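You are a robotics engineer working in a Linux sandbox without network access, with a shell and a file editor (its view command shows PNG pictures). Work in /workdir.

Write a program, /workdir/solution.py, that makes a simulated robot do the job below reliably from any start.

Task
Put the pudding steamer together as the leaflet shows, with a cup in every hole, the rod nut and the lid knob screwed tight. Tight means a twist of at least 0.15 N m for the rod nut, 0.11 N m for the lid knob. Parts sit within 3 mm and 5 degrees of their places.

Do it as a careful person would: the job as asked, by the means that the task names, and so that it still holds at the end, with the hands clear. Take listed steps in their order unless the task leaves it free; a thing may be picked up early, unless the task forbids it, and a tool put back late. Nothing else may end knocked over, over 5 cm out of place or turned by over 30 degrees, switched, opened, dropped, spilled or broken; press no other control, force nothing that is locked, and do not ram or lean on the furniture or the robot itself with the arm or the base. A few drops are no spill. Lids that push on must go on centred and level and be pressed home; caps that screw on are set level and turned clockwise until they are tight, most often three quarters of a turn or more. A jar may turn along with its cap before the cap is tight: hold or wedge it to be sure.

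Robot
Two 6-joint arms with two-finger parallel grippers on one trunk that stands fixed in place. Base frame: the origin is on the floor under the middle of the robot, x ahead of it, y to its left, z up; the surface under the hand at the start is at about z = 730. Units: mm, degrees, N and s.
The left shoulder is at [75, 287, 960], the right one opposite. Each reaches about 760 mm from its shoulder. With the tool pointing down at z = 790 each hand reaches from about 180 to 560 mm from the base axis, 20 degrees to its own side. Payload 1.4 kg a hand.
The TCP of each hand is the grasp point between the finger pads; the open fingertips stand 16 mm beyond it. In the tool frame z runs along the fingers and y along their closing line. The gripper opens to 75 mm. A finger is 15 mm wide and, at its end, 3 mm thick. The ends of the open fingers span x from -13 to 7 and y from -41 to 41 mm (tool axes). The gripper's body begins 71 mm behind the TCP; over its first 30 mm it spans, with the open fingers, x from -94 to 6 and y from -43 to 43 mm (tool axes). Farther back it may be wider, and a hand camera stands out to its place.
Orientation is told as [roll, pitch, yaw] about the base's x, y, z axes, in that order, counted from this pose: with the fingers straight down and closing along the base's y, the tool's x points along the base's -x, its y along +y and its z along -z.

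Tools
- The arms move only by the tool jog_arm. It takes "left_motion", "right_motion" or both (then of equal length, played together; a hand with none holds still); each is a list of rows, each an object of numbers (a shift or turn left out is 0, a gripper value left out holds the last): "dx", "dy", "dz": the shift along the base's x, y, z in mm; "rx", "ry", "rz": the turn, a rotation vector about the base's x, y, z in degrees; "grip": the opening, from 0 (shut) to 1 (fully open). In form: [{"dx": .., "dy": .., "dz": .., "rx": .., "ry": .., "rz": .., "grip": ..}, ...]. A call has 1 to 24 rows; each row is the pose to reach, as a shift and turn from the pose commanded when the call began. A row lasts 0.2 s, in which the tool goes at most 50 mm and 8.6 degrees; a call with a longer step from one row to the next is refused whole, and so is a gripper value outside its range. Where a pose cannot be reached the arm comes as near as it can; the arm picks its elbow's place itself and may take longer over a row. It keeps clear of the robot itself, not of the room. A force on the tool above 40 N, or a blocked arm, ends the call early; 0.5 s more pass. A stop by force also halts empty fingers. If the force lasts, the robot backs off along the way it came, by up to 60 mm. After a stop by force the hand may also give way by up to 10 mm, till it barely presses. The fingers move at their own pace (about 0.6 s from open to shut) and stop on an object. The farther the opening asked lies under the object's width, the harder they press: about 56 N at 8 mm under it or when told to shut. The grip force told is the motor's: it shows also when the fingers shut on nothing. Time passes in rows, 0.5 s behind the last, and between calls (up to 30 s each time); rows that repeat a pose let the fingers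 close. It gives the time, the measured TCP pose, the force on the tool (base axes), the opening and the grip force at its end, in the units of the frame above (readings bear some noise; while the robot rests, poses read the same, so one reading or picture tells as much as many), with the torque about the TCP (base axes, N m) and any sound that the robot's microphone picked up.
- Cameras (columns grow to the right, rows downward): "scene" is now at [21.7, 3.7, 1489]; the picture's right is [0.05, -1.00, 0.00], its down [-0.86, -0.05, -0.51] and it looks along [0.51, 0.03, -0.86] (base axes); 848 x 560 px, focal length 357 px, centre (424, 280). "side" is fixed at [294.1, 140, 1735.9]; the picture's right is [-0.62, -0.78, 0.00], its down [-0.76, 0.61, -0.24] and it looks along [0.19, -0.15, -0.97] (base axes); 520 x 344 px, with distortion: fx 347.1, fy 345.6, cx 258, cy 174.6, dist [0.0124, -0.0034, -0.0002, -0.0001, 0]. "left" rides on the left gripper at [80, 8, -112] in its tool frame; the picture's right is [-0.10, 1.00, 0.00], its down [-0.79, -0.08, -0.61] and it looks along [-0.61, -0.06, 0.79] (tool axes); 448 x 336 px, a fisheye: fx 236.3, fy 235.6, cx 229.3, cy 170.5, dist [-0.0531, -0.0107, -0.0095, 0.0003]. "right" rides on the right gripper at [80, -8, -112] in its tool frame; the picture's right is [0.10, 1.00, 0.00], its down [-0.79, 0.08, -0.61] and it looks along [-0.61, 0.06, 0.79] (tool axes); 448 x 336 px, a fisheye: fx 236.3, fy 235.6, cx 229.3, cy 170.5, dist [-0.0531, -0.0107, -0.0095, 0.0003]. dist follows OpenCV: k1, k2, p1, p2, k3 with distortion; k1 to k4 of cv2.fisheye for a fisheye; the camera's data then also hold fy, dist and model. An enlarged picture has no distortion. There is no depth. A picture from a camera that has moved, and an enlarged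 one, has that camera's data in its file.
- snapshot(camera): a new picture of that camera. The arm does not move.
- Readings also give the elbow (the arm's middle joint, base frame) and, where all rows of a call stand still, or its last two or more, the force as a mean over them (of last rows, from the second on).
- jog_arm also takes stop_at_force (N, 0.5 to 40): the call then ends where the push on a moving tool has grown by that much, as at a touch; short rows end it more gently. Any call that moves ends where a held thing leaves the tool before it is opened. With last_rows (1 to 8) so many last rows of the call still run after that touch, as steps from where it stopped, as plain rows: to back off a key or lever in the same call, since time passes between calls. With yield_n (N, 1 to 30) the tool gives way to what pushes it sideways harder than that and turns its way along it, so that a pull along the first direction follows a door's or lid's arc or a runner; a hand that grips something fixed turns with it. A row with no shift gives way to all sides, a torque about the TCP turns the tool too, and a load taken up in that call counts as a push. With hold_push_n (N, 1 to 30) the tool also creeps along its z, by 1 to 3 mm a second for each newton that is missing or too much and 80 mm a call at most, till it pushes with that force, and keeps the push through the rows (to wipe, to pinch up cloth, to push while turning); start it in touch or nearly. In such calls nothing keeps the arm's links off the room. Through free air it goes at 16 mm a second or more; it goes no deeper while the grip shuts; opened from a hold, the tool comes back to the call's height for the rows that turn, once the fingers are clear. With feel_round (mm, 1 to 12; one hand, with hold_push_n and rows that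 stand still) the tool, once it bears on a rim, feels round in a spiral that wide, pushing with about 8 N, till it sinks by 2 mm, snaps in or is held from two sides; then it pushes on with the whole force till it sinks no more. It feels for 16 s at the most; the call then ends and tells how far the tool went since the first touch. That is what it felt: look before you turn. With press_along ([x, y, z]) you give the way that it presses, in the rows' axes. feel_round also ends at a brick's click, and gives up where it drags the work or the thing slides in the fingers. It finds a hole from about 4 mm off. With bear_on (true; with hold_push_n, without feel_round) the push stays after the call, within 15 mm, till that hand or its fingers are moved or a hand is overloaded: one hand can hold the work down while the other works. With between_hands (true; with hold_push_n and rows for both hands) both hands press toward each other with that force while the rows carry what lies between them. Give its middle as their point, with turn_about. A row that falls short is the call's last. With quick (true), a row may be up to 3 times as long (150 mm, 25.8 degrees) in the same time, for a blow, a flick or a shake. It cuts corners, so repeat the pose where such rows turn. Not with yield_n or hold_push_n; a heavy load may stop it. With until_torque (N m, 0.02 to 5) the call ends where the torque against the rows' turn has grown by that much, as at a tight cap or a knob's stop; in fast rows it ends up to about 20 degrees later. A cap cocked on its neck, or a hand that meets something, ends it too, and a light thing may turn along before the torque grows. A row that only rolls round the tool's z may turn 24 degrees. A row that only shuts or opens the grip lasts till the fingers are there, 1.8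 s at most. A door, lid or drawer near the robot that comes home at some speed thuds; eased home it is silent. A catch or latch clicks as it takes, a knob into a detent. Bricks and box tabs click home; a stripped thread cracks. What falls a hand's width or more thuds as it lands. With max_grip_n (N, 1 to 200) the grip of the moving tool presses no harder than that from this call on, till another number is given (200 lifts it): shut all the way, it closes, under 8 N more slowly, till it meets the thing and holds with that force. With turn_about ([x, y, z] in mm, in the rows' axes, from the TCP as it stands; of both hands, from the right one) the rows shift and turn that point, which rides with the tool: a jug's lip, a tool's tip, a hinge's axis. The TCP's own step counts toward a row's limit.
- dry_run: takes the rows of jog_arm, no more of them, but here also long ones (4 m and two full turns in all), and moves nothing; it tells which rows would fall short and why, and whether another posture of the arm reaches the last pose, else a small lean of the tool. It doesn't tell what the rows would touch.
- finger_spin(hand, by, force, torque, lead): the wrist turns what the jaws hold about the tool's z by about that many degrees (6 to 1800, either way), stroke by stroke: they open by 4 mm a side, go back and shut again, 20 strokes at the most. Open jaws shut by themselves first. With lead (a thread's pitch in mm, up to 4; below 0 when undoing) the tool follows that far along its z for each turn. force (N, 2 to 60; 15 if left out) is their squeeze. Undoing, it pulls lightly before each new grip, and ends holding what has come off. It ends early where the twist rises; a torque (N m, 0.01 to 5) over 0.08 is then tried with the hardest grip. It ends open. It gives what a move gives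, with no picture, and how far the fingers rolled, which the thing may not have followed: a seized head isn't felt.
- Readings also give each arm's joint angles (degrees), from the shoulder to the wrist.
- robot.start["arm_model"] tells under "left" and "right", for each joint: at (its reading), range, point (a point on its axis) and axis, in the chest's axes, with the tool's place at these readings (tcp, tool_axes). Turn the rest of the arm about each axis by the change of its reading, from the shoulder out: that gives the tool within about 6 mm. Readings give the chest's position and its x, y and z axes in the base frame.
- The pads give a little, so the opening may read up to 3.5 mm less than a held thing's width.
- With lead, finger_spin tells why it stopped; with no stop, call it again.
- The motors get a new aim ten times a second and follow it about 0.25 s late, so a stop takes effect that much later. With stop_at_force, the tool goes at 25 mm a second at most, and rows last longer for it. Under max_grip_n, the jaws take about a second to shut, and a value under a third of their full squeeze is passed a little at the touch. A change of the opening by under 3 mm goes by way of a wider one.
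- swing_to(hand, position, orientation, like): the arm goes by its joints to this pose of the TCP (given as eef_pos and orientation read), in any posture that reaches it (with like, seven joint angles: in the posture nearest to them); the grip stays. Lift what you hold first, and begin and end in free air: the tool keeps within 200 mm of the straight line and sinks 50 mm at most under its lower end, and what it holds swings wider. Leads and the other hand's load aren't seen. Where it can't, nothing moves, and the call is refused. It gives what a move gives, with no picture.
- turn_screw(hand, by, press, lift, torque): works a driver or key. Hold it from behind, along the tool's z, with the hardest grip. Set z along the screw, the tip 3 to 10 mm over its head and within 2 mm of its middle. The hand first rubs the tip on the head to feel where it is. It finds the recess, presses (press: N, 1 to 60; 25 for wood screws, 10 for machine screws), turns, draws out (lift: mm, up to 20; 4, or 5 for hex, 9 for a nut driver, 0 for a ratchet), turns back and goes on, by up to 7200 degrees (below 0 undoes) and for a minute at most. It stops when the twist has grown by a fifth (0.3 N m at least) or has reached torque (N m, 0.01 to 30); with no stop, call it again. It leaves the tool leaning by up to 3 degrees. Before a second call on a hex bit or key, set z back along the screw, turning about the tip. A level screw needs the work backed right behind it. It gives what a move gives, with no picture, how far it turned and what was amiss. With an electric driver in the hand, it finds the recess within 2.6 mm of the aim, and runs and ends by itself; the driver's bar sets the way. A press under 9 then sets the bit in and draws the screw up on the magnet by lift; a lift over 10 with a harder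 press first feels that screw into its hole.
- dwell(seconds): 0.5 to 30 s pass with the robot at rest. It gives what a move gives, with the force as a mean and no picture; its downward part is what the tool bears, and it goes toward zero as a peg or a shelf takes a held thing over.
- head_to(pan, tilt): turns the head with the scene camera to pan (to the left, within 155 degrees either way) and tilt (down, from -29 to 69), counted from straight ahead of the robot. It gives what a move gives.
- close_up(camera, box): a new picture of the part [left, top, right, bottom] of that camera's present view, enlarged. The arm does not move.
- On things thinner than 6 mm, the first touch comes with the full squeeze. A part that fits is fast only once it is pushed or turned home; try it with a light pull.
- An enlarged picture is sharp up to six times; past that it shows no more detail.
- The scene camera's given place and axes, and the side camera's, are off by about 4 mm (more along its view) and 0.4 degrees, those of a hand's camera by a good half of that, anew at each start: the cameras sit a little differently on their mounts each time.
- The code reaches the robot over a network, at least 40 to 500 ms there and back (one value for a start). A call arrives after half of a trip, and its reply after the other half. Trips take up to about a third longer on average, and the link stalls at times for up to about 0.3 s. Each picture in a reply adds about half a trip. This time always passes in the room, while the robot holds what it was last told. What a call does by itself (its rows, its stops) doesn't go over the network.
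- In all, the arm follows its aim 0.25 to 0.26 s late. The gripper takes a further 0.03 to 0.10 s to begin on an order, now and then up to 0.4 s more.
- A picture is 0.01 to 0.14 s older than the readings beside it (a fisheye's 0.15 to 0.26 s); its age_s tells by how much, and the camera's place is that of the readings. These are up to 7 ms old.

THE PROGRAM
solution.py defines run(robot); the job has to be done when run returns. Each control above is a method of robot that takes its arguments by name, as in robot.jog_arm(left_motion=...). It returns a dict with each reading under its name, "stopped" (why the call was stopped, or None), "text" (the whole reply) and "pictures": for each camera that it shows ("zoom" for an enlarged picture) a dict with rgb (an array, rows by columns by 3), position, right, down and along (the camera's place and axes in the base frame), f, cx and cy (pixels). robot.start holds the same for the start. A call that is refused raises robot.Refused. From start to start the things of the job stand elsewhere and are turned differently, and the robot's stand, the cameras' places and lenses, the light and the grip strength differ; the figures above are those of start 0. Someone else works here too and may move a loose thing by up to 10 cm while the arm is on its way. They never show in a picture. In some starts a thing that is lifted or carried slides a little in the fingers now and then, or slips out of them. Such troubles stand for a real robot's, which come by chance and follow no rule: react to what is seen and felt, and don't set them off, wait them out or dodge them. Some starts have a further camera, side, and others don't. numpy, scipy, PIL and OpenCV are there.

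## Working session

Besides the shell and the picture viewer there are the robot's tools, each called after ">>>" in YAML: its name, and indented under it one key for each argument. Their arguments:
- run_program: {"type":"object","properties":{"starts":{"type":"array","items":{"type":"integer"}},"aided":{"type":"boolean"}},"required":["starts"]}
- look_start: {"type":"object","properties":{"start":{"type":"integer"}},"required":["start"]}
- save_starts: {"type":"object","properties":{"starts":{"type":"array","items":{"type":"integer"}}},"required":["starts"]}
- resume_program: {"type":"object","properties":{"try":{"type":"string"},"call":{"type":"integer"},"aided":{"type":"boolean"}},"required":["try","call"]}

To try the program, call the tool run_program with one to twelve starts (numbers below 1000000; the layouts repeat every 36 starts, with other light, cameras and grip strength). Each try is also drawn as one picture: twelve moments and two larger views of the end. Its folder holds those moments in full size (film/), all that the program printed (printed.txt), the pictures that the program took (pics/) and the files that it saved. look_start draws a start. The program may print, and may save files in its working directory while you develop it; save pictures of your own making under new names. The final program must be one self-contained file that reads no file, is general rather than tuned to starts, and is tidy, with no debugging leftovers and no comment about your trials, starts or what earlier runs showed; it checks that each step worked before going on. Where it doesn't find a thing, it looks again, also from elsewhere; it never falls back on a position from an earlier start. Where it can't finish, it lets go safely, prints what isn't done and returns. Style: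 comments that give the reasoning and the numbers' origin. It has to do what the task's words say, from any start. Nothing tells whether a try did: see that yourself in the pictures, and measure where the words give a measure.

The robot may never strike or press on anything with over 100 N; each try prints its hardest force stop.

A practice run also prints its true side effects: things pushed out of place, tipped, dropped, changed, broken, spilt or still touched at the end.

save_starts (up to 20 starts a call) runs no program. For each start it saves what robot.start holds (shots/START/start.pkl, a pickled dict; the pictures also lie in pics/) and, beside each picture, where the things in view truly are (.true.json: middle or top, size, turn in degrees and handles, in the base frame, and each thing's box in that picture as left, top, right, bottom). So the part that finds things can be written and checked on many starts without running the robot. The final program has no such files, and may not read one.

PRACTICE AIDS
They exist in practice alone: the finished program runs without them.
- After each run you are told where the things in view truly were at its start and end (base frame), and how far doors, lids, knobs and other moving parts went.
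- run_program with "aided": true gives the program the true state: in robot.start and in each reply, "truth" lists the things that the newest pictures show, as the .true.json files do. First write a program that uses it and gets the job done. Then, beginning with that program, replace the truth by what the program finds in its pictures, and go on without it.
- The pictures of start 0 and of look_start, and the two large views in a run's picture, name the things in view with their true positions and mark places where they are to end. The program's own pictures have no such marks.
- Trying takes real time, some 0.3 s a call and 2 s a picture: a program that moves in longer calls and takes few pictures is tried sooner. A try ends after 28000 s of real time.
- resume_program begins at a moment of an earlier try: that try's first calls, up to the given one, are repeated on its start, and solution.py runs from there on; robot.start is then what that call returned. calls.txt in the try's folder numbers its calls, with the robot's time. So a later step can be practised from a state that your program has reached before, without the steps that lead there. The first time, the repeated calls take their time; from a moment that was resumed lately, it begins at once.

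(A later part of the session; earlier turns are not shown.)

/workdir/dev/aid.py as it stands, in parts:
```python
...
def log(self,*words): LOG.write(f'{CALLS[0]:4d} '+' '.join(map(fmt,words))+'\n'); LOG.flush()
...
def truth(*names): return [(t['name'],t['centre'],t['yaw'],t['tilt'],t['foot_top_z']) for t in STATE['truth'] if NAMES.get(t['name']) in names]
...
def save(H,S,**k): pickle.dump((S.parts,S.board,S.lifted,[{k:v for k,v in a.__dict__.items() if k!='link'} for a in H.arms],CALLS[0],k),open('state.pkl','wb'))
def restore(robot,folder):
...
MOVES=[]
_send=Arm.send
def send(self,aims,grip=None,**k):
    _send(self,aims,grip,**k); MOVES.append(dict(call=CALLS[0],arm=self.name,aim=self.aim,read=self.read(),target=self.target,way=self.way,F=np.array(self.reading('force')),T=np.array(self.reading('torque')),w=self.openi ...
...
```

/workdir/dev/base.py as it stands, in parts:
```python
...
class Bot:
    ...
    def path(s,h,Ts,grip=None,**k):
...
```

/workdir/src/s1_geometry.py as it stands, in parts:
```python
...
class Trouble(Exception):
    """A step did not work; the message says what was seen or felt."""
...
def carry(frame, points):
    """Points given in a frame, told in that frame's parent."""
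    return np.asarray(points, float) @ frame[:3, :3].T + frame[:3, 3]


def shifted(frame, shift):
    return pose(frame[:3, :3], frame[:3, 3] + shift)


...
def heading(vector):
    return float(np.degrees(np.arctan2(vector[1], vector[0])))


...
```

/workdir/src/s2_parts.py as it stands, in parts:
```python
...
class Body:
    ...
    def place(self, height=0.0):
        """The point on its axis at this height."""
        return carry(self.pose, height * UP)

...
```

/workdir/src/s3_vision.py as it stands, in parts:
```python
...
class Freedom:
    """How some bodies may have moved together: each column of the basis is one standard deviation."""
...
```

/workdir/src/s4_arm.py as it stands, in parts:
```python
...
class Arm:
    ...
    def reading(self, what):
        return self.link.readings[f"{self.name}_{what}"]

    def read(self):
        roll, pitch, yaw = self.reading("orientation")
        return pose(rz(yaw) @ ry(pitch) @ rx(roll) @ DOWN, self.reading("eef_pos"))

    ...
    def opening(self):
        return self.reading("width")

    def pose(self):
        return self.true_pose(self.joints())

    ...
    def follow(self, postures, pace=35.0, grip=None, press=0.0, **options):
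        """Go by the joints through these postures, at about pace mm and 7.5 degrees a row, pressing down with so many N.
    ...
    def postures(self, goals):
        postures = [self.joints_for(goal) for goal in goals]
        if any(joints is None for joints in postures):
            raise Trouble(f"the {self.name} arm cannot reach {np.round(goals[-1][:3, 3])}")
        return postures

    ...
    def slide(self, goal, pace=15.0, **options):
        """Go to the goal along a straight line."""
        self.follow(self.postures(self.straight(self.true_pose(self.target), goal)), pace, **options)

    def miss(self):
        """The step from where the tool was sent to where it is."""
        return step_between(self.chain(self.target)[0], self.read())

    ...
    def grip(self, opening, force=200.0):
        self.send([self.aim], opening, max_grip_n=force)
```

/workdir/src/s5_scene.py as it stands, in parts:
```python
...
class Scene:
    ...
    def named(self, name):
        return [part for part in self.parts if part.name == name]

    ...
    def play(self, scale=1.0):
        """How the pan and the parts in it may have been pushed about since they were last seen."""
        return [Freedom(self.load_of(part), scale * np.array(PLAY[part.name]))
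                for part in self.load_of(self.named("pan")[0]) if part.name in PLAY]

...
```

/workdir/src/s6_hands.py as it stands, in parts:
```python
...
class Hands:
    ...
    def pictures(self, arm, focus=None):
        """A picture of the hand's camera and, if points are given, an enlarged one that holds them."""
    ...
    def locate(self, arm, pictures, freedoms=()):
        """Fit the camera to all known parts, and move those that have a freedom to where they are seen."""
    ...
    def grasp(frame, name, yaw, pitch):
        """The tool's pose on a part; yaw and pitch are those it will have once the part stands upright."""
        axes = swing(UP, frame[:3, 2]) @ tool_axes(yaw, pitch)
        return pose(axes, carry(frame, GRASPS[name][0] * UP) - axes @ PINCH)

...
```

```bash
cd /workdir; cat src/s4_arm.py src/s5_scene.py
```

```text
# ======================================================================================
# The arms. Their readings are off by up to 10 mm and 6 degrees, so each arm learns its own
# errors from its camera, and all poses below are true ones unless they are called "read".
# ======================================================================================

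# Joint ranges and link lengths are those of robot.start["arm_model"]; its third joint never moves.
JOINT_RANGE = np.array([[-148, 173], [-88, 118], [2, 175], [-88, 88], [2, 178], [-118, 118]], float)
UPPER_ARM, FOREARM, WRIST, HAND = 264.0, np.array([245.0, 0, 60]), 74.0, np.array([44.0, 0, 166.35])
FULL_OPENING = 75.0
FRICTION_LAG = np.array([0.12, 0.33, 0.25, 0.3, 0.28, 0.2])  # by how much each joint trails its command, as measured
STIFFNESS = np.array([1.4, 1.4, 1.4, 0.2, 0.2, 0.2])  # N m a degree, from the torque readings against that lag

# What an arm's errors are made of, each with its usual size and its spread. The load is the hand's own
# weight: it bends the joints, and lays the two last ones against one side of their play.
ERROR_GROUPS = dict(zero=([0, 0, 1, 0, 0, 0], [1.5, 1.5, 1.8, 2.2, 1.5, 2.2]), bend=([0, -0.2, 0.7, 1, 3], [0.3, 0.5, 1, 1, 3]),
                    play=([0, 0], [0.2, 0.2]), frame=([2, 0, 0, 0, -0.8, 0], [5, 5, 4, 0.4, 0.4, 0.5]),
                    tool=([0] * 6, [1.2, 1.2, 1.2, 0.3, 0.3, 0.3]), local=([0] * 6, [0.9, 0.9, 0.7, 0.2, 0.2, 0.2]))
USUAL_ERRORS, ERROR_SPREAD = (np.concatenate(column).astype(float) for column in zip(*ERROR_GROUPS.values()))
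LOCAL = slice(-6, None)  # what no joint error explains holds only near the posture in which it was seen


class Link:
    """The robot, with its newest readings."""

    def __init__(self, robot):
        self.robot, self.readings = robot, robot.start

    def call(self, control, **arguments):
        try:
            reply = getattr(self.robot, control)(**arguments)
        except self.robot.Refused as refusal:
            raise Trouble(f"{control} was refused: {refusal}") from None
        if "left_eef_pos" in reply:
            self.readings = reply
        return reply

    def snapshot(self, camera):
        return self.call("snapshot", camera=camera)["pictures"][camera]

    def close_up(self, camera, box):
        return self.call("close_up", camera=camera, box=[int(edge) for edge in box])["pictures"]["zoom"]


class Arm:
    def __init__(self, link, name):
        self.link, self.name, self.side = link, name, 1 if name == "left" else -1
        self.shoulder = np.array(link.readings["chest position"]) + [60, 300 * self.side, 0]
        self.aim = self.read()  # the pose last commanded, from which a call's rows are counted
        self.target, self.way = self.joints(), np.zeros(6)  # the posture it was meant to give; how each joint last turned
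        self.errors, self.doubt = USUAL_ERRORS.copy(), np.diag(ERROR_SPREAD ** 2)
        self.seen_at = self.joints()
        self.mount = inverse(self.aim) @ Picture(link.readings["pictures"][name]).pose  # the camera, in the tool's axes
        self.held = None  # the part in the fingers, with its pose in the tool's axes

    # ---- readings ----

    def reading(self, what):
        return self.link.readings[f"{self.name}_{what}"]

    def read(self):
        roll, pitch, yaw = self.reading("orientation")
        return pose(rz(yaw) @ ry(pitch) @ rx(roll) @ DOWN, self.reading("eef_pos"))

    def joints(self):
        joints = self.inverse_kinematics(self.read())
        return np.delete(self.reading("joint angles"), 2) if joints is None else joints

    def opening(self):
        return self.reading("width")

    def pose(self):
        return self.true_pose(self.joints())

    # ---- kinematics ----

    def chain(self, joints):
        """The tool's pose, and for joints 2 to 6 a point on the axis and the axis."""
        swivel = rz(-self.side * joints[0])
        forward = swivel @ ry(joints[1:4].sum() - 180)
        second = self.shoulder + 20 * swivel[:, 0]
        elbow = second + swivel @ ry(joints[1]) @ (UPPER_ARM * UP)
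        fourth = elbow + swivel @ ry(joints[1] + joints[2] - 90) @ FOREARM
        wrist = fourth - WRIST * forward[:, 2]
        axes = forward @ rx(self.side * (joints[4] - 90)) @ rz(self.side * joints[5]) @ DOWN
        return (pose(axes, wrist + axes @ HAND), np.array([second, elbow, fourth, wrist, wrist]),
                np.array([swivel[:, 1]] * 3 + [self.side * forward[:, 0], -self.side * axes[:, 2]]))

    def inverse_kinematics(self, read):
        wrist = read[:3, 3] - read[:3, :3] @ HAND - self.shoulder
        swivel = heading(wrist)
        rest = rz(-swivel) @ read[:3, :3] @ DOWN
        pitch = np.arctan2(rest[0, 2], rest[2, 2])
        out, up = length(wrist[:2]) - 20 + WRIST * np.sin(pitch), wrist[2] + WRIST * np.cos(pitch)
        forearm = length(FOREARM)
        cosine = (out ** 2 + up ** 2 - UPPER_ARM ** 2 - forearm ** 2) / (2 * UPPER_ARM * forearm)
        if abs(cosine) >= 1:
            return None
        bend = np.arccos(cosine)
        second = np.degrees(np.arctan2(out, up) - np.arctan2(forearm * np.sin(bend), UPPER_ARM + forearm * cosine))
        third = np.degrees(bend + np.arctan2(FOREARM[2], FOREARM[0]))
        return np.array([-self.side * swivel, second, third, np.degrees(pitch) + 180 - second - third,
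                         90 - self.side * np.degrees(np.arcsin(rest[1, 2])), self.side * heading(rest[1, 1::-1])])

    def true_pose(self, joints, errors=None):
        if errors is None:
            errors = self.errors.copy()
            errors[LOCAL] *= self.nearness(joints)
        zero, bend, play, frame, tool, local = np.split(errors, [6, 11, 13, 19, 25])
        read, points, axes = self.chain(joints)
        # The weights (N) of upper arm, forearm, wrist and hand are rough: only the course of the load matters.
        weights, places = np.array([10, 9, 4.5, 10]), np.r_[(points[:3] + points[1:4]) / 2, [carry(read, [-39, 0, -96])]]
        levers = places[None] - points[:, None]
        borne = weights * (np.arange(4) >= np.array([0, 1, 2, 3, 3])[:, None])
        load = (borne * (levers[..., 0] * axes[:, None, 1] - levers[..., 1] * axes[:, None, 0])).sum(1) / 1000
        bent = joints + zero + np.r_[0, bend * load] + np.r_[0, 0, 0, 0, play * np.tanh(load[3:] / [0.05, 0.01])]
        result = self.chain(bent)[0] @ pose(turn(tool[3:]), tool[:3])
        return nudged(nudged(result, frame, np.array([450, 0, TABLE + 100])), local)

    def nearness(self, joints):
        return np.exp(-(length(joints - self.seen_at) / 35) ** 2)

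    def joints_for(self, goal, margin=0.0):
        """The joint readings that put the tool truly at the goal; None if it is out of reach."""
        read = goal
        for _ in range(3):
            joints = self.inverse_kinematics(read)
            if joints is None:
                return None
            read = goal @ inverse(self.true_pose(joints)) @ read
        joints = self.inverse_kinematics(read)
        if joints is None or (abs(joints - JOINT_RANGE.mean(1)) > np.ptp(JOINT_RANGE, axis=1) / 2 - margin).any():
            return None
        # The elbow is straight at 14 degrees; near there the hand can hardly be steered.
        return joints if joints[2] > 20 + 3 * margin else None

    def reaches(self, *goals, margin=4.0):
        return all(self.joints_for(goal, margin) is not None for goal in goals)

    # ---- learning the errors ----

    def expect(self):
        """The tool's pose now, its covariance, and how it depends on the errors."""
        joints = self.joints()
        fade = np.ones(len(self.errors))
        fade[LOCAL] = 0.9 * self.nearness(joints)
        self.errors = self.errors * fade
        self.doubt = self.doubt * np.outer(fade, fade) + np.diag((1 - fade ** 2) * ERROR_SPREAD ** 2)
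        self.seen_at = joints
        now = self.true_pose(joints, self.errors)
        slopes = np.array([step_between(now, self.true_pose(joints, self.errors + 0.05 * change)) / 0.05
                           for change in np.eye(len(self.errors))]).T
        return now, slopes @ self.doubt @ slopes.T, slopes

    def learn(self, slopes, before, step, after):
        """Take in that the tool was seen a step from where it was expected, and its covariance shrank."""
        gain = self.doubt @ slopes.T @ np.linalg.inv(before)
        self.errors = self.errors + gain @ step
        self.doubt = self.doubt - gain @ (before - after) @ gain.T

    # ---- moving ----

    def give(self, joints):
        """The degrees by which each joint gives way when the tool presses down with 1 N."""
        tool, points, axes = self.chain(joints)
        return np.r_[0, -np.cross(axes, tool[:3, 3] - points)[:, 2]] / 1000 / STIFFNESS

    def send(self, aims, grip=None, **options):
        """Command these read poses, one a row, or more rows where a step is longer than a row may be."""
        poses = []
        for start, end in zip([self.aim] + aims, aims):
            step = step_between(start, end)
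            count = 1 + int(max(length(step[:3]) / 48, length(step[3:]) / 8.4))
            poses += [nudged(start, step * (k + 1) / count) for k in range(count)]
        for first in range(0, len(poses), 24):
            rows = [dict(zip(("dx", "dy", "dz", "rx", "ry", "rz"), step_between(self.aim, aim).tolist()))
                    for aim in poses[first:first + 24]]
            if grip is not None:
                rows[0]["grip"] = float(np.clip(grip / FULL_OPENING, 0, 1))
            reply = self.link.call("jog_arm", **{f"{self.name}_motion": rows}, **options)
            self.aim = poses[first + len(rows) - 1]
            why = reply["stopped"] or reply.get(f"{self.name} hand out of reach, approached as far as the arm can")
            if why:
                self.aim, self.target, self.way = self.read(), self.joints(), np.zeros(6)
                raise Trouble(f"the {self.name} arm stopped: {why}")

    def follow(self, postures, pace=35.0, grip=None, press=0.0, **options):
        """Go by the joints through these postures, at about pace mm and 7.5 degrees a row, pressing down with so many N.
        Each joint is commanded ahead by its friction lag."""
        aims = []
        for end in postures:
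            step = step_between(self.chain(self.target)[0], self.chain(end)[0])
            count = 1 + int(max(length(step[:3]) / pace, length(step[3:]) / 7.5, abs(end - self.target).max() / 9))
            self.way = np.clip(self.way + (end - self.target) / FRICTION_LAG, -1, 1)
            for joints in np.linspace(self.target, end, count + 1)[1:]:
                aims.append(self.chain(joints + self.way * FRICTION_LAG + press * self.give(joints))[0])
            self.target = end
        self.send(aims + aims[-1:], grip, **options)  # the last pose twice, to be at rest for a picture

    def postures(self, goals):
        postures = [self.joints_for(goal) for goal in goals]
        if any(joints is None for joints in postures):
            raise Trouble(f"the {self.name} arm cannot reach {np.round(goals[-1][:3, 3])}")
        return postures

    @staticmethod
    def straight(start, goal):
        step = step_between(start, goal)
        count = 1 + int(max(length(step[:3]) / 15, length(step[3:]) / 7))
        return [nudged(start, step * (k + 1) / count) for k in range(count)]

    def slide(self, goal, pace=15.0, **options):
        """Go to the goal along a straight line."""
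        self.follow(self.postures(self.straight(self.true_pose(self.target), goal)), pace, **options)

    def miss(self):
        """The step from where the tool was sent to where it is."""
        return step_between(self.chain(self.target)[0], self.read())

    def trim(self, share=1.0):
        """In free air, take the miss as a fault of the command: the weight of a load, or a call that was cut short."""
        self.aim = nudged(self.aim, share * self.miss())

    def land(self, goal, tolerance=1.5, tries=4, point=(0, 0, 0), rise=8.0):
        """Bring a point of the tool to rest at its goal in free air. Returns by how far it missed, sideways.
        Each try arrives from above, as the joints only get over their sticking with a run-up."""
        end, above = self.postures([goal, shifted(goal, rise * UP)])
        run_up = np.where(above - end < -0.1, -1, 1) * np.maximum(abs(above - end), 2.5 * FRICTION_LAG)
        for attempt in range(tries):
            self.follow([end + run_up, end + run_up, end + run_up / 2, end], 7.0)
            gap = carry(self.pose(), point) - carry(goal, point)
            if length(gap) > (12 if attempt else 30):
                raise Trouble(f"the {self.name} hand is held up {length(gap):.0f} mm from its goal")
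            if length(gap[:2]) < tolerance and abs(gap[2]) < 1 + tolerance:
                break
            self.trim(1.0 if length(gap) > 2.5 else 0.6)
        return length(gap[:2])

    def grip(self, opening, force=200.0):
        self.send([self.aim], opening, max_grip_n=force)
# How far the parts that carry others usually slide and turn at a touch: three shifts and three turns.
PLAY = {"pan": [1, 1, 0, 0, 0, 1], "footed tier": [1.5, 1.5, 0, 0, 0, 2], "flat tier": [0, 0, 0, 0, 0, 3],
        "lid": [1, 1, 0, 0, 0, 0]}


class Scene:
    def __init__(self, link):
        self.link, self.board, self.parts, self.lifted = link, None, [], []

    def resting(self):
        return [self.board] + [part for part in self.parts if part not in self.lifted]

    def lift(self, part):
        self.lifted.append(part)

    def named(self, name):
        return [part for part in self.parts if part.name == name]

    def load_of(self, base):
        """A part with all that has been fitted to it."""
        return [base] + [rider for part in self.parts if part.on is base for rider in self.load_of(part)]

    def play(self, scale=1.0):
        """How the pan and the parts in it may have been pushed about since they were last seen."""
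        return [Freedom(self.load_of(part), scale * np.array(PLAY[part.name]))
                for part in self.load_of(self.named("pan")[0]) if part.name in PLAY]

    def ground(self, points):
        """The height of what lies under these points: the board, the table, or nothing in front of it."""
        local = carry(inverse(self.board.pose), points)
        on_board = (abs(local[..., :2]) < BOARD_HALF + 1).all(-1)
        return np.where(on_board, TABLE + BOARD_THICKNESS, np.where(local[..., 0] < -BOARD_HALF[0] - 70, 0, TABLE))

    def distance(self, points, spare=()):
        least = (points[:, 2] - self.ground(points)).min() + 2
        for part in self.resting()[1:]:
            if part not in spare:
                least = min(least, part.shape.distance(carry(inverse(part.pose), points)).min() + 0.0)
        return least

    def highest(self, start, end, reach):
        """The top of the highest thing within reach of the way from start to end."""
        way = np.linspace(start[:2], end[:2], 20)
        return max([TABLE + 60] + [part.middle()[2] + part.shape.height / 2 for part in self.resting()[1:]
                                   if np.linalg.norm(way - part.middle()[:2], axis=1).min() < reach + part.shape.radius])
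```

```bash
cd /workdir; cat src/s6_hands.py; cat dev/lib.py dev/aid.py dev/off.py
```

```text
# ======================================================================================
# Picking parts up and putting them down, with a look before each touch and one after it.
# ======================================================================================

PINCH = np.array([1.0, 0.0, 9.0])  # the middle of the pads' ends, in the tool's axes; they reach 8 mm deeper

# Where each part is pinched: the height on its axis, its width there, and the squeeze in N. The fingertips
# stay 1 to 2 mm above the plate under the flat tier's hub, the dome under the lid's stud, and the plate
# round a cup that sits in its hole.
GRASPS = {"footed tier": (76, 8, 200), "cup": (31, 50, 15), "tube": (27, 16, 20), "flat tier": (12, 16, 200),
          "nut": (12, 24.5, 25), "lid": (96.5, 6, 200), "knob": (18, 32, 25)}
TRAVEL_HEIGHT = TABLE + 175  # the TCP is then over 40 mm above the rod and the lid's stud


class Hands:
    def __init__(self, link, scene):
        self.link, self.scene = link, scene
        self.arms = [Arm(link, name) for name in ("left", "right")]

    # ---- looking ----

    def pictures(self, arm, focus=None):
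        """A picture of the hand's camera and, if points are given, an enlarged one that holds them."""
        pictures = [Picture(self.link.snapshot(arm.name))]
        if focus is not None:
            pixels = pictures[0].project(carry(inverse(arm.pose() @ arm.mount), focus))
            pixels = pixels[pictures[0].inside(pixels, -40)]
            if len(pixels):
                half = np.clip(np.ptp(pixels, axis=0).max() / 2 + 12, 38, 130)
                middle = np.clip((pixels.min(0) + pixels.max(0)) / 2, half, [447 - half, 335 - half])
                pictures.append(Picture(self.link.close_up(arm.name, np.r_[middle - half, middle + half])))
        return pictures

    def find_fingers(self, arm):
        """Measure where the camera sits from the fingers' outline: its given place is off by 2 to 4 mm."""
        tips = carry(arm.pose(), [[5, -50, 16], [5, 50, 16], [5, 0, -25]])
        camera, fingers = Body(arm.mount), Body(np.eye(4), shape=Gripper(arm.opening()))
        fit = Fit(self.pictures(arm, tips), camera, [fingers], [Freedom([camera], [3, 3, 3, 0.25, 0.25, 0.25])])
        fit.search().refine()
        self.note("fingers", fit, arm)
        if fit.support(fingers) > 0.5:
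            arm.mount = fit.pose_of(camera)
        return fit.support(fingers) > 0.5

    def locate(self, arm, pictures, freedoms=()):
        """Fit the camera to all known parts, and move those that have a freedom to where they are seen."""
        tool, before, slopes = arm.expect()
        camera = Body(tool @ arm.mount)
        screens = [Body(tool, shape=Gripper(arm.opening()))]
        if arm.held:
            screens.append(Body(tool @ arm.held.pose, arm.held.name))
        parts = self.scene.resting()
        root = np.linalg.cholesky(before)
        fit = Fit(pictures, camera, parts, [Freedom([camera] + screens, root, tool[:3, 3]), *freedoms], screens,
                  [Freedom([part], part.doubt, part.middle()) for part in parts]).search().refine()
        self.note("locate", fit, arm)
        if sum(fit.count(part) for part in parts if fit.support(part) > 0.5) >= 40:
            arm.learn(slopes, before, root @ fit.state[:6], root @ fit.spread[:6, :6] @ root.T)
            for part in parts:
                part.pose = fit.pose_of(part, minor=False)
        return fit

    def inspect_held(self, arm, pictures, doubt=(2, 0.7, 2, 1.5, 3, 1.5)):
        """Fit the pose of the held part in the tool's axes. Returns how well it was seen."""
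        freedom = Freedom([arm.held], doubt, PINCH)
        fit = Fit(pictures, Body(arm.mount), [arm.held], [freedom], [Body(np.eye(4), shape=Gripper(arm.opening()))])
        fit.search().refine()
        self.note("held", fit, arm)
        if fit.support(arm.held) > 0.4:
            arm.held.pose = fit.pose_of(arm.held)
        return fit.support(arm.held)

    def note(self, what, fit, arm):
        pass

    # ---- planning ----

    def clearance(self, tool, opening, rises=(0, 12, 30), spare=()):
        """The least distance of the gripper from the table and the parts on its way down to this pose."""
        points = np.concatenate([carry(tool, Gripper(opening).points()) + rise * UP for rise in rises])
        return self.scene.distance(points, spare)

    @staticmethod
    def grasp(frame, name, yaw, pitch):
        """The tool's pose on a part; yaw and pitch are those it will have once the part stands upright."""
        axes = swing(UP, frame[:3, 2]) @ tool_axes(yaw, pitch)
        return pose(axes, carry(frame, GRASPS[name][0] * UP) - axes @ PINCH)

    @staticmethod
    def opening_for(name):
        return min(GRASPS[name][1] + 16, 66)

    def deliveries(self, arm, name, hold, place, rise, yaws=None):
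        """Poses of a part, upright at the place, that the arm can bring it to; each with its cost."""
        found = []
        outward = heading(place - arm.shoulder)
        tool_yaw = heading(inverse(hold)[:3, 1]) - 90  # of the tool, when the part's own yaw is zero
        for yaw in outward - tool_yaw + np.arange(-90, 91, 15) if yaws is None else yaws:
            seat = pose(rz(yaw), place)
            tool, aside = seat @ inverse(hold), abs(wrap(yaw + tool_yaw - outward))
            if aside < 100 and arm.reaches(tool, shifted(tool, (rise + 15) * UP)):
                room = self.clearance(tool, GRASPS[name][1] + 6, (5, 15, 30))
                if room > 0:
                    found.append((aside / 30 + 2 * max(0, 5 - room), yaw))
        return sorted(found)

    def plan(self, part, place, rise, yaws=None, pitches=range(10, 46, 5), arms=None):
        """The best arm and grasp to take a part to a place: (cost, arm, yaw, pitch), or None."""
        options = []
        for arm, pitch, aside in itertools.product(arms or self.arms, pitches, range(-90, 91, 15)):
            yaw = heading(part.place() - arm.shoulder) + aside
            cost = abs(pitch - 12) / 8 + abs(aside) / 30 + length((part.place() - arm.shoulder)[:2]) / 200
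            options.append((cost, arm, yaw, pitch))
        best = None
        for cost, arm, yaw, pitch in sorted(options, key=lambda option: option[0]):
            if best and cost > best[0]:
                break
            tool = self.grasp(part.pose, part.name, yaw, pitch)
            if not arm.reaches(tool, shifted(tool, 45 * UP), margin=3):
                continue
            room = self.clearance(tool, self.opening_for(part.name), spare=[part])
            ends = self.deliveries(arm, part.name, inverse(tool) @ part.pose, place, rise, yaws) if room > 0 else []
            if ends:
                cost += 2 * max(0, 5 - room) + ends[0][0]
                if not best or cost < best[0]:
                    best = (cost, arm, yaw, pitch)
        return best

    # ---- moving ----

    def lifted(self, arm, tool, height):
        """The pose raised to this height, and drawn in toward the shoulder if it is out of reach there."""
        inward = unit((arm.shoulder - tool[:3, 3]) * [1, 1, 0])
        for draw in range(0, 120, 10):
            raised = shifted(tool, max(0, height - tool[2, 3]) * UP + draw * inward)
            if arm.reaches(raised, margin=1):
                return raised
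        return tool

    def travel(self, arm, goal, grip=None):
        """Go up, across and down to the goal, so that the hand and what it holds pass over everything."""
        start = arm.pose()
        hang = GRASPS[arm.held.name][0] + 15 if arm.held else 25
        height = max(self.scene.highest(start[:3, 3], goal[:3, 3], arm.held.shape.radius + 60 if arm.held else 110) + hang + 20,
                     min(start[2, 3], goal[2, 3]))
        first, last = self.lifted(arm, start, height), self.lifted(arm, goal, height)
        rising = arm.postures(arm.straight(start, first))
        falling = arm.postures(arm.straight(goal, last))[::-1]
        across = []
        for share in np.linspace(0, 1, 9)[1:-1]:
            joints = rising[-1] + share * (falling[0] - rising[-1])
            raised = arm.joints_for(self.lifted(arm, arm.true_pose(joints), height))
            across.append(joints if raised is None else raised)
        arm.follow(rising + across + falling + arm.postures([goal]), 30.0 if arm.held else 45.0, grip)

    def park(self, arm):
        """To the arm's own side, clear of the board and of the head's view."""
        goal = pose(DOWN, [230, 430 * arm.side, 1000])
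        if length(arm.pose()[:3, 3] - goal[:3, 3]) > 30:
            self.travel(arm, goal)

    def make_way(self, arm):
        for other in self.arms:
            if other is not arm:
                self.park(other)

    # ---- picking and placing ----

    def pick(self, part, arm, yaw, pitch):
        height, width, squeeze = GRASPS[part.name]
        opening = self.opening_for(part.name)
        outline = carry(part.pose, part.shape.edges[::3, PLACE])
        above = max(outline[:, 2].max(), part.place(part.shape.height)[2]) - part.place(height)[2] + 16
        self.make_way(arm)
        self.travel(arm, shifted(self.grasp(part.pose, part.name, yaw, pitch), (above + 12) * UP), opening)
        fit = self.locate(arm, self.pictures(arm, outline), [Freedom([part], [2, 2, 0, 0, 0, 1])])
        if fit.support(part) < 0.4:
            raise Trouble(f"the {part.name} is not where it was seen")
        tool = self.grasp(part.pose, part.name, yaw, pitch)
        arm.land(shifted(tool, above * UP), point=PINCH)
        arm.slide(tool, 8.0)
        self.locate(arm, self.pictures(arm, outline), [Freedom([part], [1, 1, 0, 0, 0, 1])])
        tool = self.grasp(part.pose, part.name, yaw, pitch)
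        self.log("at grasp", step_between(tool, arm.pose()))
        arm.grip(0, squeeze)
        self.log("gripped", arm.opening(), arm.reading("gripper_force"), step_between(tool, arm.pose()))
        if abs(arm.opening() - width) > 4.5:
            raise Trouble(f"the fingers closed to {arm.opening():.0f} mm on the {part.name}")
        hold = inverse(arm.pose()) @ part.pose
        arm.held = Body(shifted(hold, [0, -carry(hold, height * UP)[1], 0]), part.name)  # the fingers centre it
        self.scene.lift(part)
        arm.slide(shifted(tool, 35 * UP), 8.0)
        before = arm.held.pose
        seen = self.inspect_held(arm, self.pictures(arm, carry(arm.pose() @ arm.held.pose, part.shape.edges[::3, PLACE])))
        self.log("lifted", arm.opening(), seen, step_between(before, arm.held.pose), "sag", step_between(shifted(tool, 35 * UP), arm.pose()))

    def log(self, *words):
        pass


# loads the sections of the solution into this namespace
import glob as _g, pickle, time, sys, os
for _f in sorted(_g.glob('/workdir/src/s[0-9]*.py')):
    exec(compile(open(_f).read(),_f,'exec'))
np.set_printoptions(precision=2,suppress=True,linewidth=170)
from PIL import Image
NAMES={'steamer pan':'pan','footed tier':'footed tier','spacer tube':'tube','flat tier':'flat tier','pudding cup':'cup','domed lid':'lid','rod nut':'nut','lid knob':'knob','steamer board':'board'}
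def load(f): return pickle.load(open(f,'rb'))
def truth_parts(truth):
    out=[]
    for t in truth:
        n=NAMES.get(t['name'])
        if not n: continue
        c=np.array(t['centre'],float); z=t['foot_top_z'][0]
        if n=='board': b=Body(pose(rz(t['yaw']+90),[c[0],c[1],742]),n)
        else: b=Body(pose(rz(t['yaw']+(90 if 'tier' in n else 0)),[c[0],c[1],z]),n)
        b.tilt=t['tilt']; b.centre=c; out.append(b)
    return out
def overlay(fit,k=0,sc=1.0,crop=None,r=1.0):
    v=fit.views[k]; im=cv2.resize(v['picture'].rgb,None,fx=sc,fy=sc,interpolation=cv2.INTER_CUBIC)
    met=v.get('met',np.ones(len(v['pixels']),bool))
    for (u,w),m in zip(v['pixels'],met):
        cv2.circle(im,(int((u+.5)*sc*16-8),int((w+.5)*sc*16-8)),int(16*r),(0,255,0) if m else (255,0,0),-1,cv2.LINE_AA,4)
    if crop is not None:
        u,w=((v['pixels'].min(0)+v['pixels'].max(0))/2*sc).astype(int); im=np.array(Image.fromarray(im).crop((u-crop//2,w-crop//2,u+crop//2,w+crop//2)))
    return im
def sheet(ims,cols,out='/tmp/m.png',labels=None):
    w=max(i.shape[1] for i in ims);h=max(i.shape[0] for i in ims); W=np.zeros((h*(-(-len(ims)//cols)),w*cols,3),np.uint8)
    for k,i in enumerate(ims):
        W[k//cols*h:k//cols*h+i.shape[0],k%cols*w:k%cols*w+i.shape[1]]=i
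        if labels: cv2.putText(W,str(labels[k]),(k%cols*w+3,k//cols*h+13),cv2.FONT_HERSHEY_SIMPLEX,.45,(255,255,0),1,cv2.LINE_AA)
    Image.fromarray(W).save(out)
def section(pic,cam,frame,rmax,z0,z1,sc=10):
    """resample a picture on the axial plane of a part that faces the camera"""
    loc=carry(inverse(frame),cam[:3,3]); e=toward(heading(loc)+90)
    r,z=np.meshgrid(np.arange(-rmax,rmax,1/sc),np.arange(z1,z0,-1/sc))
    im=sample(pic.rgb,pic.project(carry(inverse(cam)@frame,r[...,None]*e+z[...,None]*UP)))
    return im
from lib import *
import lib
def fmt(w):
    if isinstance(w,np.ndarray): return '['+' '.join('%.1f'%x for x in w.ravel())+']'
    if isinstance(w,(float,np.floating)): return '%.2f'%w
    return str(w)
LOG=open('log.txt','w'); TEXT=open('texts.txt','w'); N=[0]; CALLS=[0]; STATE={}
def log(self,*words): LOG.write(f'{CALLS[0]:4d} '+' '.join(map(fmt,words))+'\n'); LOG.flush()
def note(self,what,fit,arm=None):
    N[0]+=1; name=f'{N[0]:03d}_{what}'
    log(self,name,arm.name if arm else '',*(['cam',step_between(fit.camera.pose,fit.pose_of(fit.camera))] if what!='held' else []),*[f'{(p.name or "g")[:4]}:{fit.count(p)}:{fit.support(p):.2f}' for p in fit.parts if fit.count(p)>8])
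    ims=[overlay(fit,k,448/v['picture'].height,r=.9) for k,v in enumerate(fit.views)]
    if ims: Image.fromarray(np.hstack(ims)).save(name+'.jpg',quality=88)
    pickle.dump(dict(what=what,pics=[p.raw for p in fit.pictures],major=fit.major,cam=fit.camera.pose,camfit=fit.pose_of(fit.camera),parts=[(p.name,p.pose,fit.pose_of(p),p.doubt) for p in fit.parts],screens=[(p.name,p.pose,getattr(p.shape,'half',0)) for p in fit.screens],
        freedoms=[([([fit.camera]+fit.parts+fit.screens).index(b) for b in f.bodies if b in [fit.camera]+fit.parts+fit.screens],f.basis,f.pivot) for f in fit.freedoms],truth=STATE.get('truth')),open(name+'.pkl','wb'))
Hands.log=log; Hands.note=note
_pi=Picture.__init__
def pi(self,d): _pi(self,d); self.raw=d
Picture.__init__=pi
_call=Link.call
def call(self,control,**k):
    r=_call(self,control,**k); CALLS[0]+=1
    if r.get('truth'): STATE['truth']=r['truth']; STATE.setdefault('all',{}).update({t['name']:t for t in r['truth']})
    if r.get('stopped') or 'sound' in r.get('text','').lower() or 'hear' in r.get('text','').lower(): log(None,'!!',control,r.get('stopped'),[l for l in r['text'].split('\n') if 'sound' in l.lower() or 'hear' in l.lower()])
    if control=='jog_arm': TEXT.write(f'--- {CALLS[0]} '+' | '.join(l for l in r['text'].split('\n') if not l.startswith(('left_','right_','chest','head','clock')))+'\n'); TEXT.flush()
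    return r
Link.call=call
def truth(*names): return [(t['name'],t['centre'],t['yaw'],t['tilt'],t['foot_top_z']) for t in STATE['truth'] if NAMES.get(t['name']) in names]
def aided_start(robot):
    L=Link(robot); S=Scene(L); S.board=Body(pose(place=[515,-20,742]),'board'); H=Hands(L,S)
    for a in H.arms: H.park(a)
    L.call('head_to',pan=0,tilt=55); L.snapshot('scene'); ps=truth_parts(STATE['truth'])
    S.parts=[p for p in ps if p.name!='board']; pan=S.named('pan')[0]
    bs=[p for p in ps if p.name=='board']; S.board=bs[0] if bs else Body(pose(place=pan.place()-[75,0,0]),'board')
    for a in H.arms:
        H.make_way(a); H.find_fingers(a); c=S.board.place()
        for d,yaw,pitch in (([-120,150,170],0,5),([-60,40,160],-25,25),([-120,60,130],35,20)):
            P=c+np.array(d)*[1,a.side,1]; H.travel(a,pose(tool_axes(heading(P-a.shoulder)+yaw*a.side,pitch),P)); H.locate(a,H.pictures(a))
    return L,S,H
def save(H,S,**k): pickle.dump((S.parts,S.board,S.lifted,[{k:v for k,v in a.__dict__.items() if k!='link'} for a in H.arms],CALLS[0],k),open('state.pkl','wb'))
def restore(robot,folder):
    st=load(f'/workdir/runs/{folder}/state.pkl')
    if len(st)==4: st=(st[0],st[1],[],st[2],st[3],{})
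    L=Link(robot); S=Scene(L); H=Hands.__new__(Hands); H.link,H.scene,H.arms=L,S,[]
    for d in st[3]:
        a=Arm.__new__(Arm); a.__dict__.update(d); a.link=L; H.arms.append(a)
        if 'target' not in d: a.target=a.joints(); a.way=np.zeros(6)
    S.parts,S.board,S.lifted=st[:3]; CALLS[0]=st[4]
    for p in S.parts+[S.board]+[a.held for a in H.arms if a.held]: p.shape=SHAPES[p.name]; p.on=getattr(p,'on',None)
    return L,S,H,st[5]
def head(H,S,name,z=55):
    for a in H.arms: H.park(a)
    p=Picture(H.link.snapshot('scene')); u,v=p.project(carry(inverse(p.pose),S.named('pan')[0].place(z))); d=H.link.close_up('scene',[u-70,v-46,u+70,v+46]); pickle.dump(dict(d,truth=STATE['truth']),open(f'head_{name}.pkl','wb')); Image.fromarray(d['rgb']).save(f'head_{name}.png')
def rest(name,lean,head,xy,ground):
    sh=SHAPES[name]; R=rz(head)@ry(lean); a=np.radians(lean); low=(sh.outline[:,1]*np.cos(a)-sh.outline[:,0]*np.sin(a)).min(); m=R@(UP*sh.height/2)
    return pose(R,[xy[0]-m[0],xy[1]-m[1],ground-low])

MOVES=[]
_send=Arm.send
def send(self,aims,grip=None,**k):
    _send(self,aims,grip,**k); MOVES.append(dict(call=CALLS[0],arm=self.name,aim=self.aim,read=self.read(),target=self.target,way=self.way,F=np.array(self.reading('force')),T=np.array(self.reading('torque')),w=self.opening(),by=sys._getframe(2).f_code.co_name,held=self.held and self.held.name)); pickle.dump(MOVES,open('moves.pkl','wb'))
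Arm.send=send
from lib import *
class FakeRobot:
    class Refused(Exception): pass
    def __init__(s,k): s.start=load(f'/workdir/shots/{k}/start.pkl')
def offline(k=0):
    L=Link(FakeRobot(k)); S=Scene(L); H=Hands(L,S); return L,S,H
```

```bash
cd /workdir; for r in 012_start10 013_start10 017_start10 018_start10; do echo "=== $r"; cat runs/$r/solution.py; done
```

```text
=== 012_start10
import sys; sys.path.insert(0,'/workdir/dev')
from aid import *
def put(H,S,arm,part,place_fn,group,hover,entry,yaws=None,tol=1.0,press=6):
    ends=H.deliveries(arm,part.name,arm.held.pose,place_fn(),hover,yaws); yaw=ends[0][1]; log(H,'deliver',part.name,yaw,ends[0][0])
    goal=lambda h: pose(rz(yaw),place_fn()+h*UP)@inverse(arm.held.pose)
    focus=lambda h: np.r_[carry(pose(rz(yaw),place_fn()+h*UP),part.shape.edges[::3,PLACE]),carry(pose(rz(yaw),place_fn()+(entry-10)*UP),part.shape.edges[::3,PLACE]),[place_fn()+entry*UP]]
    H.travel(arm,goal(hover+12)); arm.land(goal(hover),3,2)
    for h in (hover,entry+4):
        if h!=hover: log(H,'land',arm.land(goal(h),tol,5,arm.held.place()),arm.sag)
        pics=H.pictures(arm,focus(h)); b=arm.held.pose; H.inspect_held(arm,pics); log(H,'held moved',step_between(b,arm.held.pose)); b=group[-1].pose; H.locate(arm,pics,group); log(H,'stack moved',step_between(b,group[-1].pose),'off',step_between(pose(rz(yaw),place_fn()+h*UP),arm.pose()@arm.held.pose))
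    log(H,'land',arm.land(goal(entry+4),tol,5,arm.held.place()))
    arm.follow(arm.come_down(goal(entry+4))+arm.postures(arm.straight(goal(entry+4),goal(-press))),6.)
    log(H,'down',step_between(pose(rz(yaw),place_fn()),arm.pose()@arm.held.pose),np.array(arm.reading('force')))
    pics=H.pictures(arm,focus(0)); H.inspect_held(arm,pics); H.locate(arm,pics,group); log(H,'seen down',step_between(pose(rz(yaw),place_fn()),arm.pose()@arm.held.pose),truth(part.name))
    part.pose=arm.pose()@arm.held.pose; return yaw
def release(H,S,arm,part,group):
    arm.grip(GRASPS[part.name][1]+6); arm.held=None; S.lifted.remove(part); arm.slide(shifted(arm.pose(),40*UP),8.)
    part.pose=pose(rz(heading(part.pose[:3,0])),part.place()); part.doubt=np.array([1.5,1.5,1.5,1,1,2]); b=part.pose
    H.locate(arm,H.pictures(arm,carry(part.pose,part.shape.edges[::3,PLACE])),group+[part],1.); log(H,'released',step_between(b,part.pose),part.place()-group[0].place(),truth(part.name,'pan')); part.doubt=KNOWN
def head(H,S,name):
    for a in H.arms: H.park(a)
    p=Picture(H.link.snapshot('scene')); u,v=p.project(carry(inverse(p.pose),S.named('pan')[0].place(55))); d=H.link.close_up('scene',[u-70,v-46,u+70,v+46]); pickle.dump(dict(d,truth=STATE['truth']),open(f'head_{name}.pkl','wb')); Image.fromarray(d['rgb']).save(f'head_{name}.png')
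def run(robot):
    L,S,H=aided_start(robot)
    pan,foot,tube,flat,nut,lid,knob=(S.named(n)[0] for n in ('pan','footed tier','tube','flat tier','nut','lid','knob')); cups=sorted(S.named('cup'),key=lambda c:c.place()[1]); stack=[pan]
    def step(part,fn,hover,entry,yaws=None,**k):
        c,arm,yaw,pitch=H.plan(part,fn(),hover,yaws); log(H,'=====',part.name,c,arm.name,yaw,pitch)
        H.pick(part,arm,yaw,pitch); put(H,S,arm,part,fn,stack,hover,entry,yaws,**k); release(H,S,arm,part,stack); stack.append(part)
    step(foot,lambda:pan.place(2),55,20); head(H,S,'foot')
    for h in sorted(HOLES,key=lambda h:-carry(foot.pose,[*h,0])[0]): step(cups.pop(0),lambda:carry(foot.pose,[*h,25.7-19.5]),45,20,tol=2)
    head(H,S,'cups')
    step(tube,lambda:foot.place(25.7),85,68); head(H,S,'tube')
    step(flat,lambda:foot.place(65.7),50,28,heading(foot.pose[:3,0])+np.array([0,120,240])); head(H,S,'flat')
    for h in sorted(HOLES,key=lambda h:-carry(flat.pose,[*h,0])[0]): step(cups.pop(0),lambda:carry(flat.pose,[*h,2.2-19.5]),55,20,tol=2)
    head(H,S,'cups2')
    pickle.dump((S.parts,S.board,[{k:v for k,v in a.__dict__.items() if k!='link'} for a in H.arms],CALLS[0]),open('state.pkl','wb'))
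=== 013_start10
import sys; sys.path.insert(0,'/workdir/dev')
from aid import *
def look(H,arm,part,doubt):
    part.doubt=np.array(doubt,float); f=H.locate(arm,H.pictures(arm,carry(part.pose,part.shape.edges[::3,PLACE])),[part],2); part.doubt=KNOWN
    log(H,'look',part.middle(),lean_of(part.pose),heading(part.pose[:3,2]),truth(part.name))
def setdown(H,S,arm,part,frame,after):
    tool=frame@inverse(arm.held.pose); log(H,'setdown',H.clearance(tool,35),arm.joints_for(tool))
    H.travel(arm,shifted(tool,25*UP)); arm.land(shifted(tool,10*UP),2,2); arm.slide(shifted(tool,-2*UP),5.); log(H,'down',step_between(tool,arm.pose()))
    part.pose=after; arm.grip(H.opening_for(part.name)); arm.held=None; S.lifted.remove(part); arm.slide(shifted(tool,45*UP),8.)
def run(robot):
    L,S,H,_=restore(robot,'012_start10'); arm=H.arms[1]
    pan,foot,tube,flat,nut,lid,knob=(S.named(n)[0] for n in ('pan','footed tier','tube','flat tier','nut','lid','knob'))
    tube.pose=shifted(foot.pose,25.7*UP)
    nut.pose=rest('nut',90,180,(217,-326),730)
    H.travel(arm,pose(tool_axes(0,0),[235,-326,800]),45); look(H,arm,nut,[2,2,.3,.3,.3,15]); look(H,arm,nut,[1,1,.3,.3,.3,3])
    h=heading(nut.pose[:3,2]); H.pick(nut,arm,h+180,-90)
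    fr=rest('nut',90,180,(450,-310),742); spin=lambda fr:min((fr@pose(rz(a)) for a in np.arange(0,360,.5)),key=lambda f:abs((f@inverse(arm.held.pose))[2,1])+(f@inverse(arm.held.pose))[2,2])
    setdown(H,S,arm,nut,spin(fr),fr); look(H,arm,nut,[2,2,.3,.3,.3,5])
    h=heading(nut.pose[:3,2]); H.pick(nut,arm,h+180,-90+42)
    setdown(H,S,arm,nut,spin(rest('nut',20,180,(320,-300),742)),rest('nut',0,0,(323,-300),742))
    H.travel(arm,pose(tool_axes(0,10),[320,-300,800])); look(H,arm,nut,[4,4,.3,.3,.3,0])
    head(H,S,'x'); save(H,S)
=== 017_start10
import sys; sys.path.insert(0,'/workdir/dev')
from aid import *
def run(robot):
    L,S,H,_=restore(robot,'013_start10'); arm=H.arms[1]; arm.aim=arm.read()
    pan,foot,tube,flat,nut,lid,knob=(S.named(n)[0] for n in ('pan','footed tier','tube','flat tier','nut','lid','knob'))
    stack=[p for p in S.parts if length((p.place()-pan.place())[:2])<60]
    foot.pose=pose(rz(-14),[485.3,-122.6,744.4]); tube.pose=shifted(foot.pose,25.7*UP); flat.pose=pose(rz(-10),foot.place(65.7)); pan.pose=pose(rz(90),[488,-122,742])
    for c in stack:
        if c.name=='cup':
            t=flat if c.place()[2]>770 else foot; c.pose=pose(place=min((carry(t.pose,[*h,(2.2 if t is flat else 25.7)-19.8]) for h in HOLES),key=lambda p:length(p-c.place())))
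    H.pick(nut,arm,0,12); out=heading(foot.place()-arm.shoulder); ty=heading(inverse(arm.held.pose)[:3,1])-90; yaw=out+70-ty
    goal=lambda h,a=0: pose(rz(yaw+a),foot.place(93.4)+h*UP)@inverse(arm.held.pose)
    focus=lambda h: np.r_[carry(pose(place=foot.place(93.4+h)),nut.shape.edges[::3,PLACE]),carry(pose(place=foot.place(70)),nut.shape.edges[::3,PLACE])]
    def look(h):
        pics=H.pictures(arm,focus(h)); b=arm.held.pose; H.inspect_held(arm,pics); log(H,'held moved',step_between(b,arm.held.pose)); b=foot.pose; H.locate(arm,pics,stack); log(H,'stack moved',step_between(b,foot.pose),'at',(arm.pose()@arm.held.pose)[:3,3]-foot.place(93.4),truth('nut','flat tier'))
    def state(t): log(H,t,'nut',(arm.pose()@arm.held.pose)[:3,3]-foot.place(93.4),'miss',arm.miss(),'F',np.array(arm.reading('force')),'T',np.array(arm.reading('torque'))*100,arm.opening())
    H.travel(arm,goal(25)); arm.land(goal(12),2,3); look(12)
    for a in (-35,-70,-105,-140,-105,-70,-35,0): arm.slide(goal(12,a)); state(f'air{a}')
    log(H,'land',arm.land(goal(3),.7,8,arm.held.place())); look(3); log(H,'land',arm.land(goal(3),.7,8,arm.held.place())); state('above')
    for h in (-2,-6): arm.slide(goal(h),4.); state(f'h{h}')
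    for p in (3,6,10,15,3): arm.slide(goal(-4),press=p); state(f'press{p}')
    for a in (-35,-70,-105,-140): arm.slide(goal(-4,a),press=3); state(f'a{a}')
    look(0); arm.grip(0,200)
    for d in ((0,0,-30),(8,0,-30),(-8,0,-30),(0,8,-30),(0,-8,-30),(0,0,-45),(0,0,-10)): arm.slide(shifted(goal(-4,-140),d)); state(str(d))
    arm.slide(goal(-4,-140)); look(0); save(H,S,yaw=yaw)
=== 018_start10
import sys; sys.path.insert(0,'/workdir/dev')
from aid import *
def run(robot):
    L,S,H,k=restore(robot,'017_start10'); arm=H.arms[1]
    pan,foot,tube,flat,nut,lid,knob=(S.named(n)[0] for n in ('pan','footed tier','tube','flat tier','nut','lid','knob'))
    foot.on=pan; tube.on=flat.on=nut.on=foot
    foot.pose=pose(rz(-16),[485.5,-122,744.4]); tube.pose=shifted(foot.pose,25.7*UP); flat.pose=pose(rz(-12),foot.place(65.7)); pan.pose=pose(rz(90),[488,-121.4,742])
    for c in S.named('cup'):
        t=c.on=flat if c.place()[2]>770 else foot; c.pose=pose(place=min((carry(t.pose,[*h,(2.2 if t is flat else 25.7)-19.8]) for h in HOLES),key=lambda p:length(p-c.place())))
    nut.pose=pose(place=foot.place(89.7)); out=heading(foot.place()-arm.shoulder)
    goal=lambda a,h=0: shifted(H.grasp(nut.pose,'nut',out+a,12),h*UP)
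    def state(t): log(H,t,'miss',arm.miss(),'F',np.array(arm.reading('force')),'T',np.array(arm.reading('torque'))*100,arm.opening(),'yaw',heading(arm.pose()[:3,1])-90-out)
    arm.slide(goal(-70),press=2); arm.held=None; S.lifted=[]
    for s in range(22):
        arm.grip(37); arm.follow(arm.postures([goal(a,3) for a in np.linspace(-70,70,15)]+[goal(70)]))
        pics=H.pictures(arm,carry(nut.pose,nut.shape.edges[::3,PLACE])*1.0); f=H.locate(arm,pics,S.play()+[Freedom([nut],[0,0,1,0,0,0])])
        log(H,'seen',s,foot.place()-pan.place(),heading(foot.pose[:3,0]),heading(flat.pose[:3,0]),'gap',nut.place()[2]-flat.place(16)[2],truth('nut','flat tier'))
        if nut.place()[2]-flat.place(16)[2]<1.2: save(H,S); log(H,'saved'); break
        arm.slide(goal(70),grip=0,max_grip_n=15); arm.grip(0,15); state('grip')
        arm.follow(arm.postures([goal(a) for a in np.linspace(70,-70,15)]),press=4); state('turned'); nut.pose=shifted(nut.pose,-.45*UP)
```

```bash
cd /workdir; tail -5 runs/018_start10/log.txt | cut -c1-400; tail -3 runs/018_start10/calls.txt; tail -2 runs/018_start10/texts.txt
python3 - <<'E'
import re
s=open('src/s4_arm.py').read()
s=s.replace('''                raise Trouble(f"the {self.name} arm stopped: {why}")
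''','''                if "until_torque" in options and "torque" in why:
                    return why
                raise Trouble(f"the {self.name} arm stopped: {why}")
''')
s=s.replace('''        self.send(aims + aims[-1:], grip, **options)  # the last''','''        return self.send(aims + aims[-1:], grip, **options)  # the last''')
open('src/s4_arm.py','w').write(s)
s=open('dev/aid.py').read()
s=s.replace("    _send(self,aims,grip,**k); MOVES","    r=_send(self,aims,grip,**k); MOVES").replace("pickle.dump(MOVES,open('moves.pkl','wb'))","pickle.dump(MOVES,open('moves.pkl','wb')); return r")
open('dev/aid.py','w').write(s)
E
cat > solution.py <<'E'
import sys; sys.path.insert(0,'/workdir/dev')
from aid import *
def run(robot):
    L,S,H,k=restore(robot,'018_start10'); arm=H.arms[1]
    pan,foot,tube,flat,nut,lid,knob=(S.named(n)[0] for n in ('pan','footed tier','tube','flat tier','nut','lid','knob'))
    out=heading(foot.place()-arm.shoulder)
    goal=lambda a,h=0: shifted(H.grasp(nut.pose,'nut',out+a,12),h*UP)
    def state(t): log(H,t,'miss',arm.miss(),'F',np.array(arm.reading('force')),'T',np.array(arm.reading('torque'))*100,arm.opening(),'yaw',heading(arm.pose()[:3,1])-90-out)
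    def seen(s):
        pics=H.pictures(arm,carry(nut.pose,nut.shape.edges[::3,PLACE])*1.0); f=H.locate(arm,pics,S.play(2)+[Freedom([nut],[0,0,1,0,0,0])])
        log(H,'seen',s,foot.place()-pan.place(),heading(foot.pose[:3,0]),heading(flat.pose[:3,0]),'gap',nut.place()[2]-flat.place(16)[2],truth('nut','flat tier','footed tier','pan'))
    for s in range(5):
        arm.slide(goal(70),grip=0,max_grip_n=30); arm.grip(0,30); state('grip')
        arm.slide(goal(70),press=15); state('press')
        for a in np.linspace(70,-70,15)[1:]:
            try: why=arm.follow(arm.postures([goal(a)]),press=15)
            except Trouble as e: log(H,'trouble',e); break
            state(f'a{a:.0f}')
            if abs(arm.reading('torque')[2])>0.3: break
        log(H,truth('nut','flat tier','footed tier','pan'))
        a=heading(arm.pose()[:3,1])-90-out
        arm.follow(arm.postures([goal(a)])); state('relaxed')
        arm.grip(37); arm.follow(arm.postures([goal(b,3) for b in np.linspace(a,70,15)]+[goal(70)])); seen(s)
        if a>40: break
    save(H,S)
E
```

```text
 545 grip miss [0.3 1.1 0.1 0.4 -0.1 0.1] F [-0.7 0.2 -0.6] T [-3.0 -4.0 4.0] 24.10 yaw -289.94
 547 turned miss [-0.2 -1.2 -1.4 -0.6 0.5 -0.1] F [-1.7 -0.5 3.2] T [12.0 -11.0 1.0] 24.10 yaw -70.11
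 552 015_locate right cam [0.2 -0.1 -0.1 0.0 0.0 -0.0] boar:36:0.97 pan:65:0.66 foot:30:0.90 flat:131:0.80 cup:103:0.77 cup:61:0.84 cup:103:0.75 nut:136:0.86
 552 seen 14 [1.0 0.4 2.4] -20.98 -26.49 gap 0.95 [('flat tier', [489.0, -121.0, 819.0], -116.0, 0, [810.0, 827.0]), ('rod nut', [489.0, -122.0, 836.0], -71.0, 0, [827.0, 845.0])]
 552 saved
550 908.8 s jog_arm
551 909.0 s snapshot
552 909.2 s close_up
--- 549 right joints allow a turn about the tool's z of: [170.0, -70.0]
--- 550 right joints allow a turn about the tool's z of: [190.0, -40.0]
```

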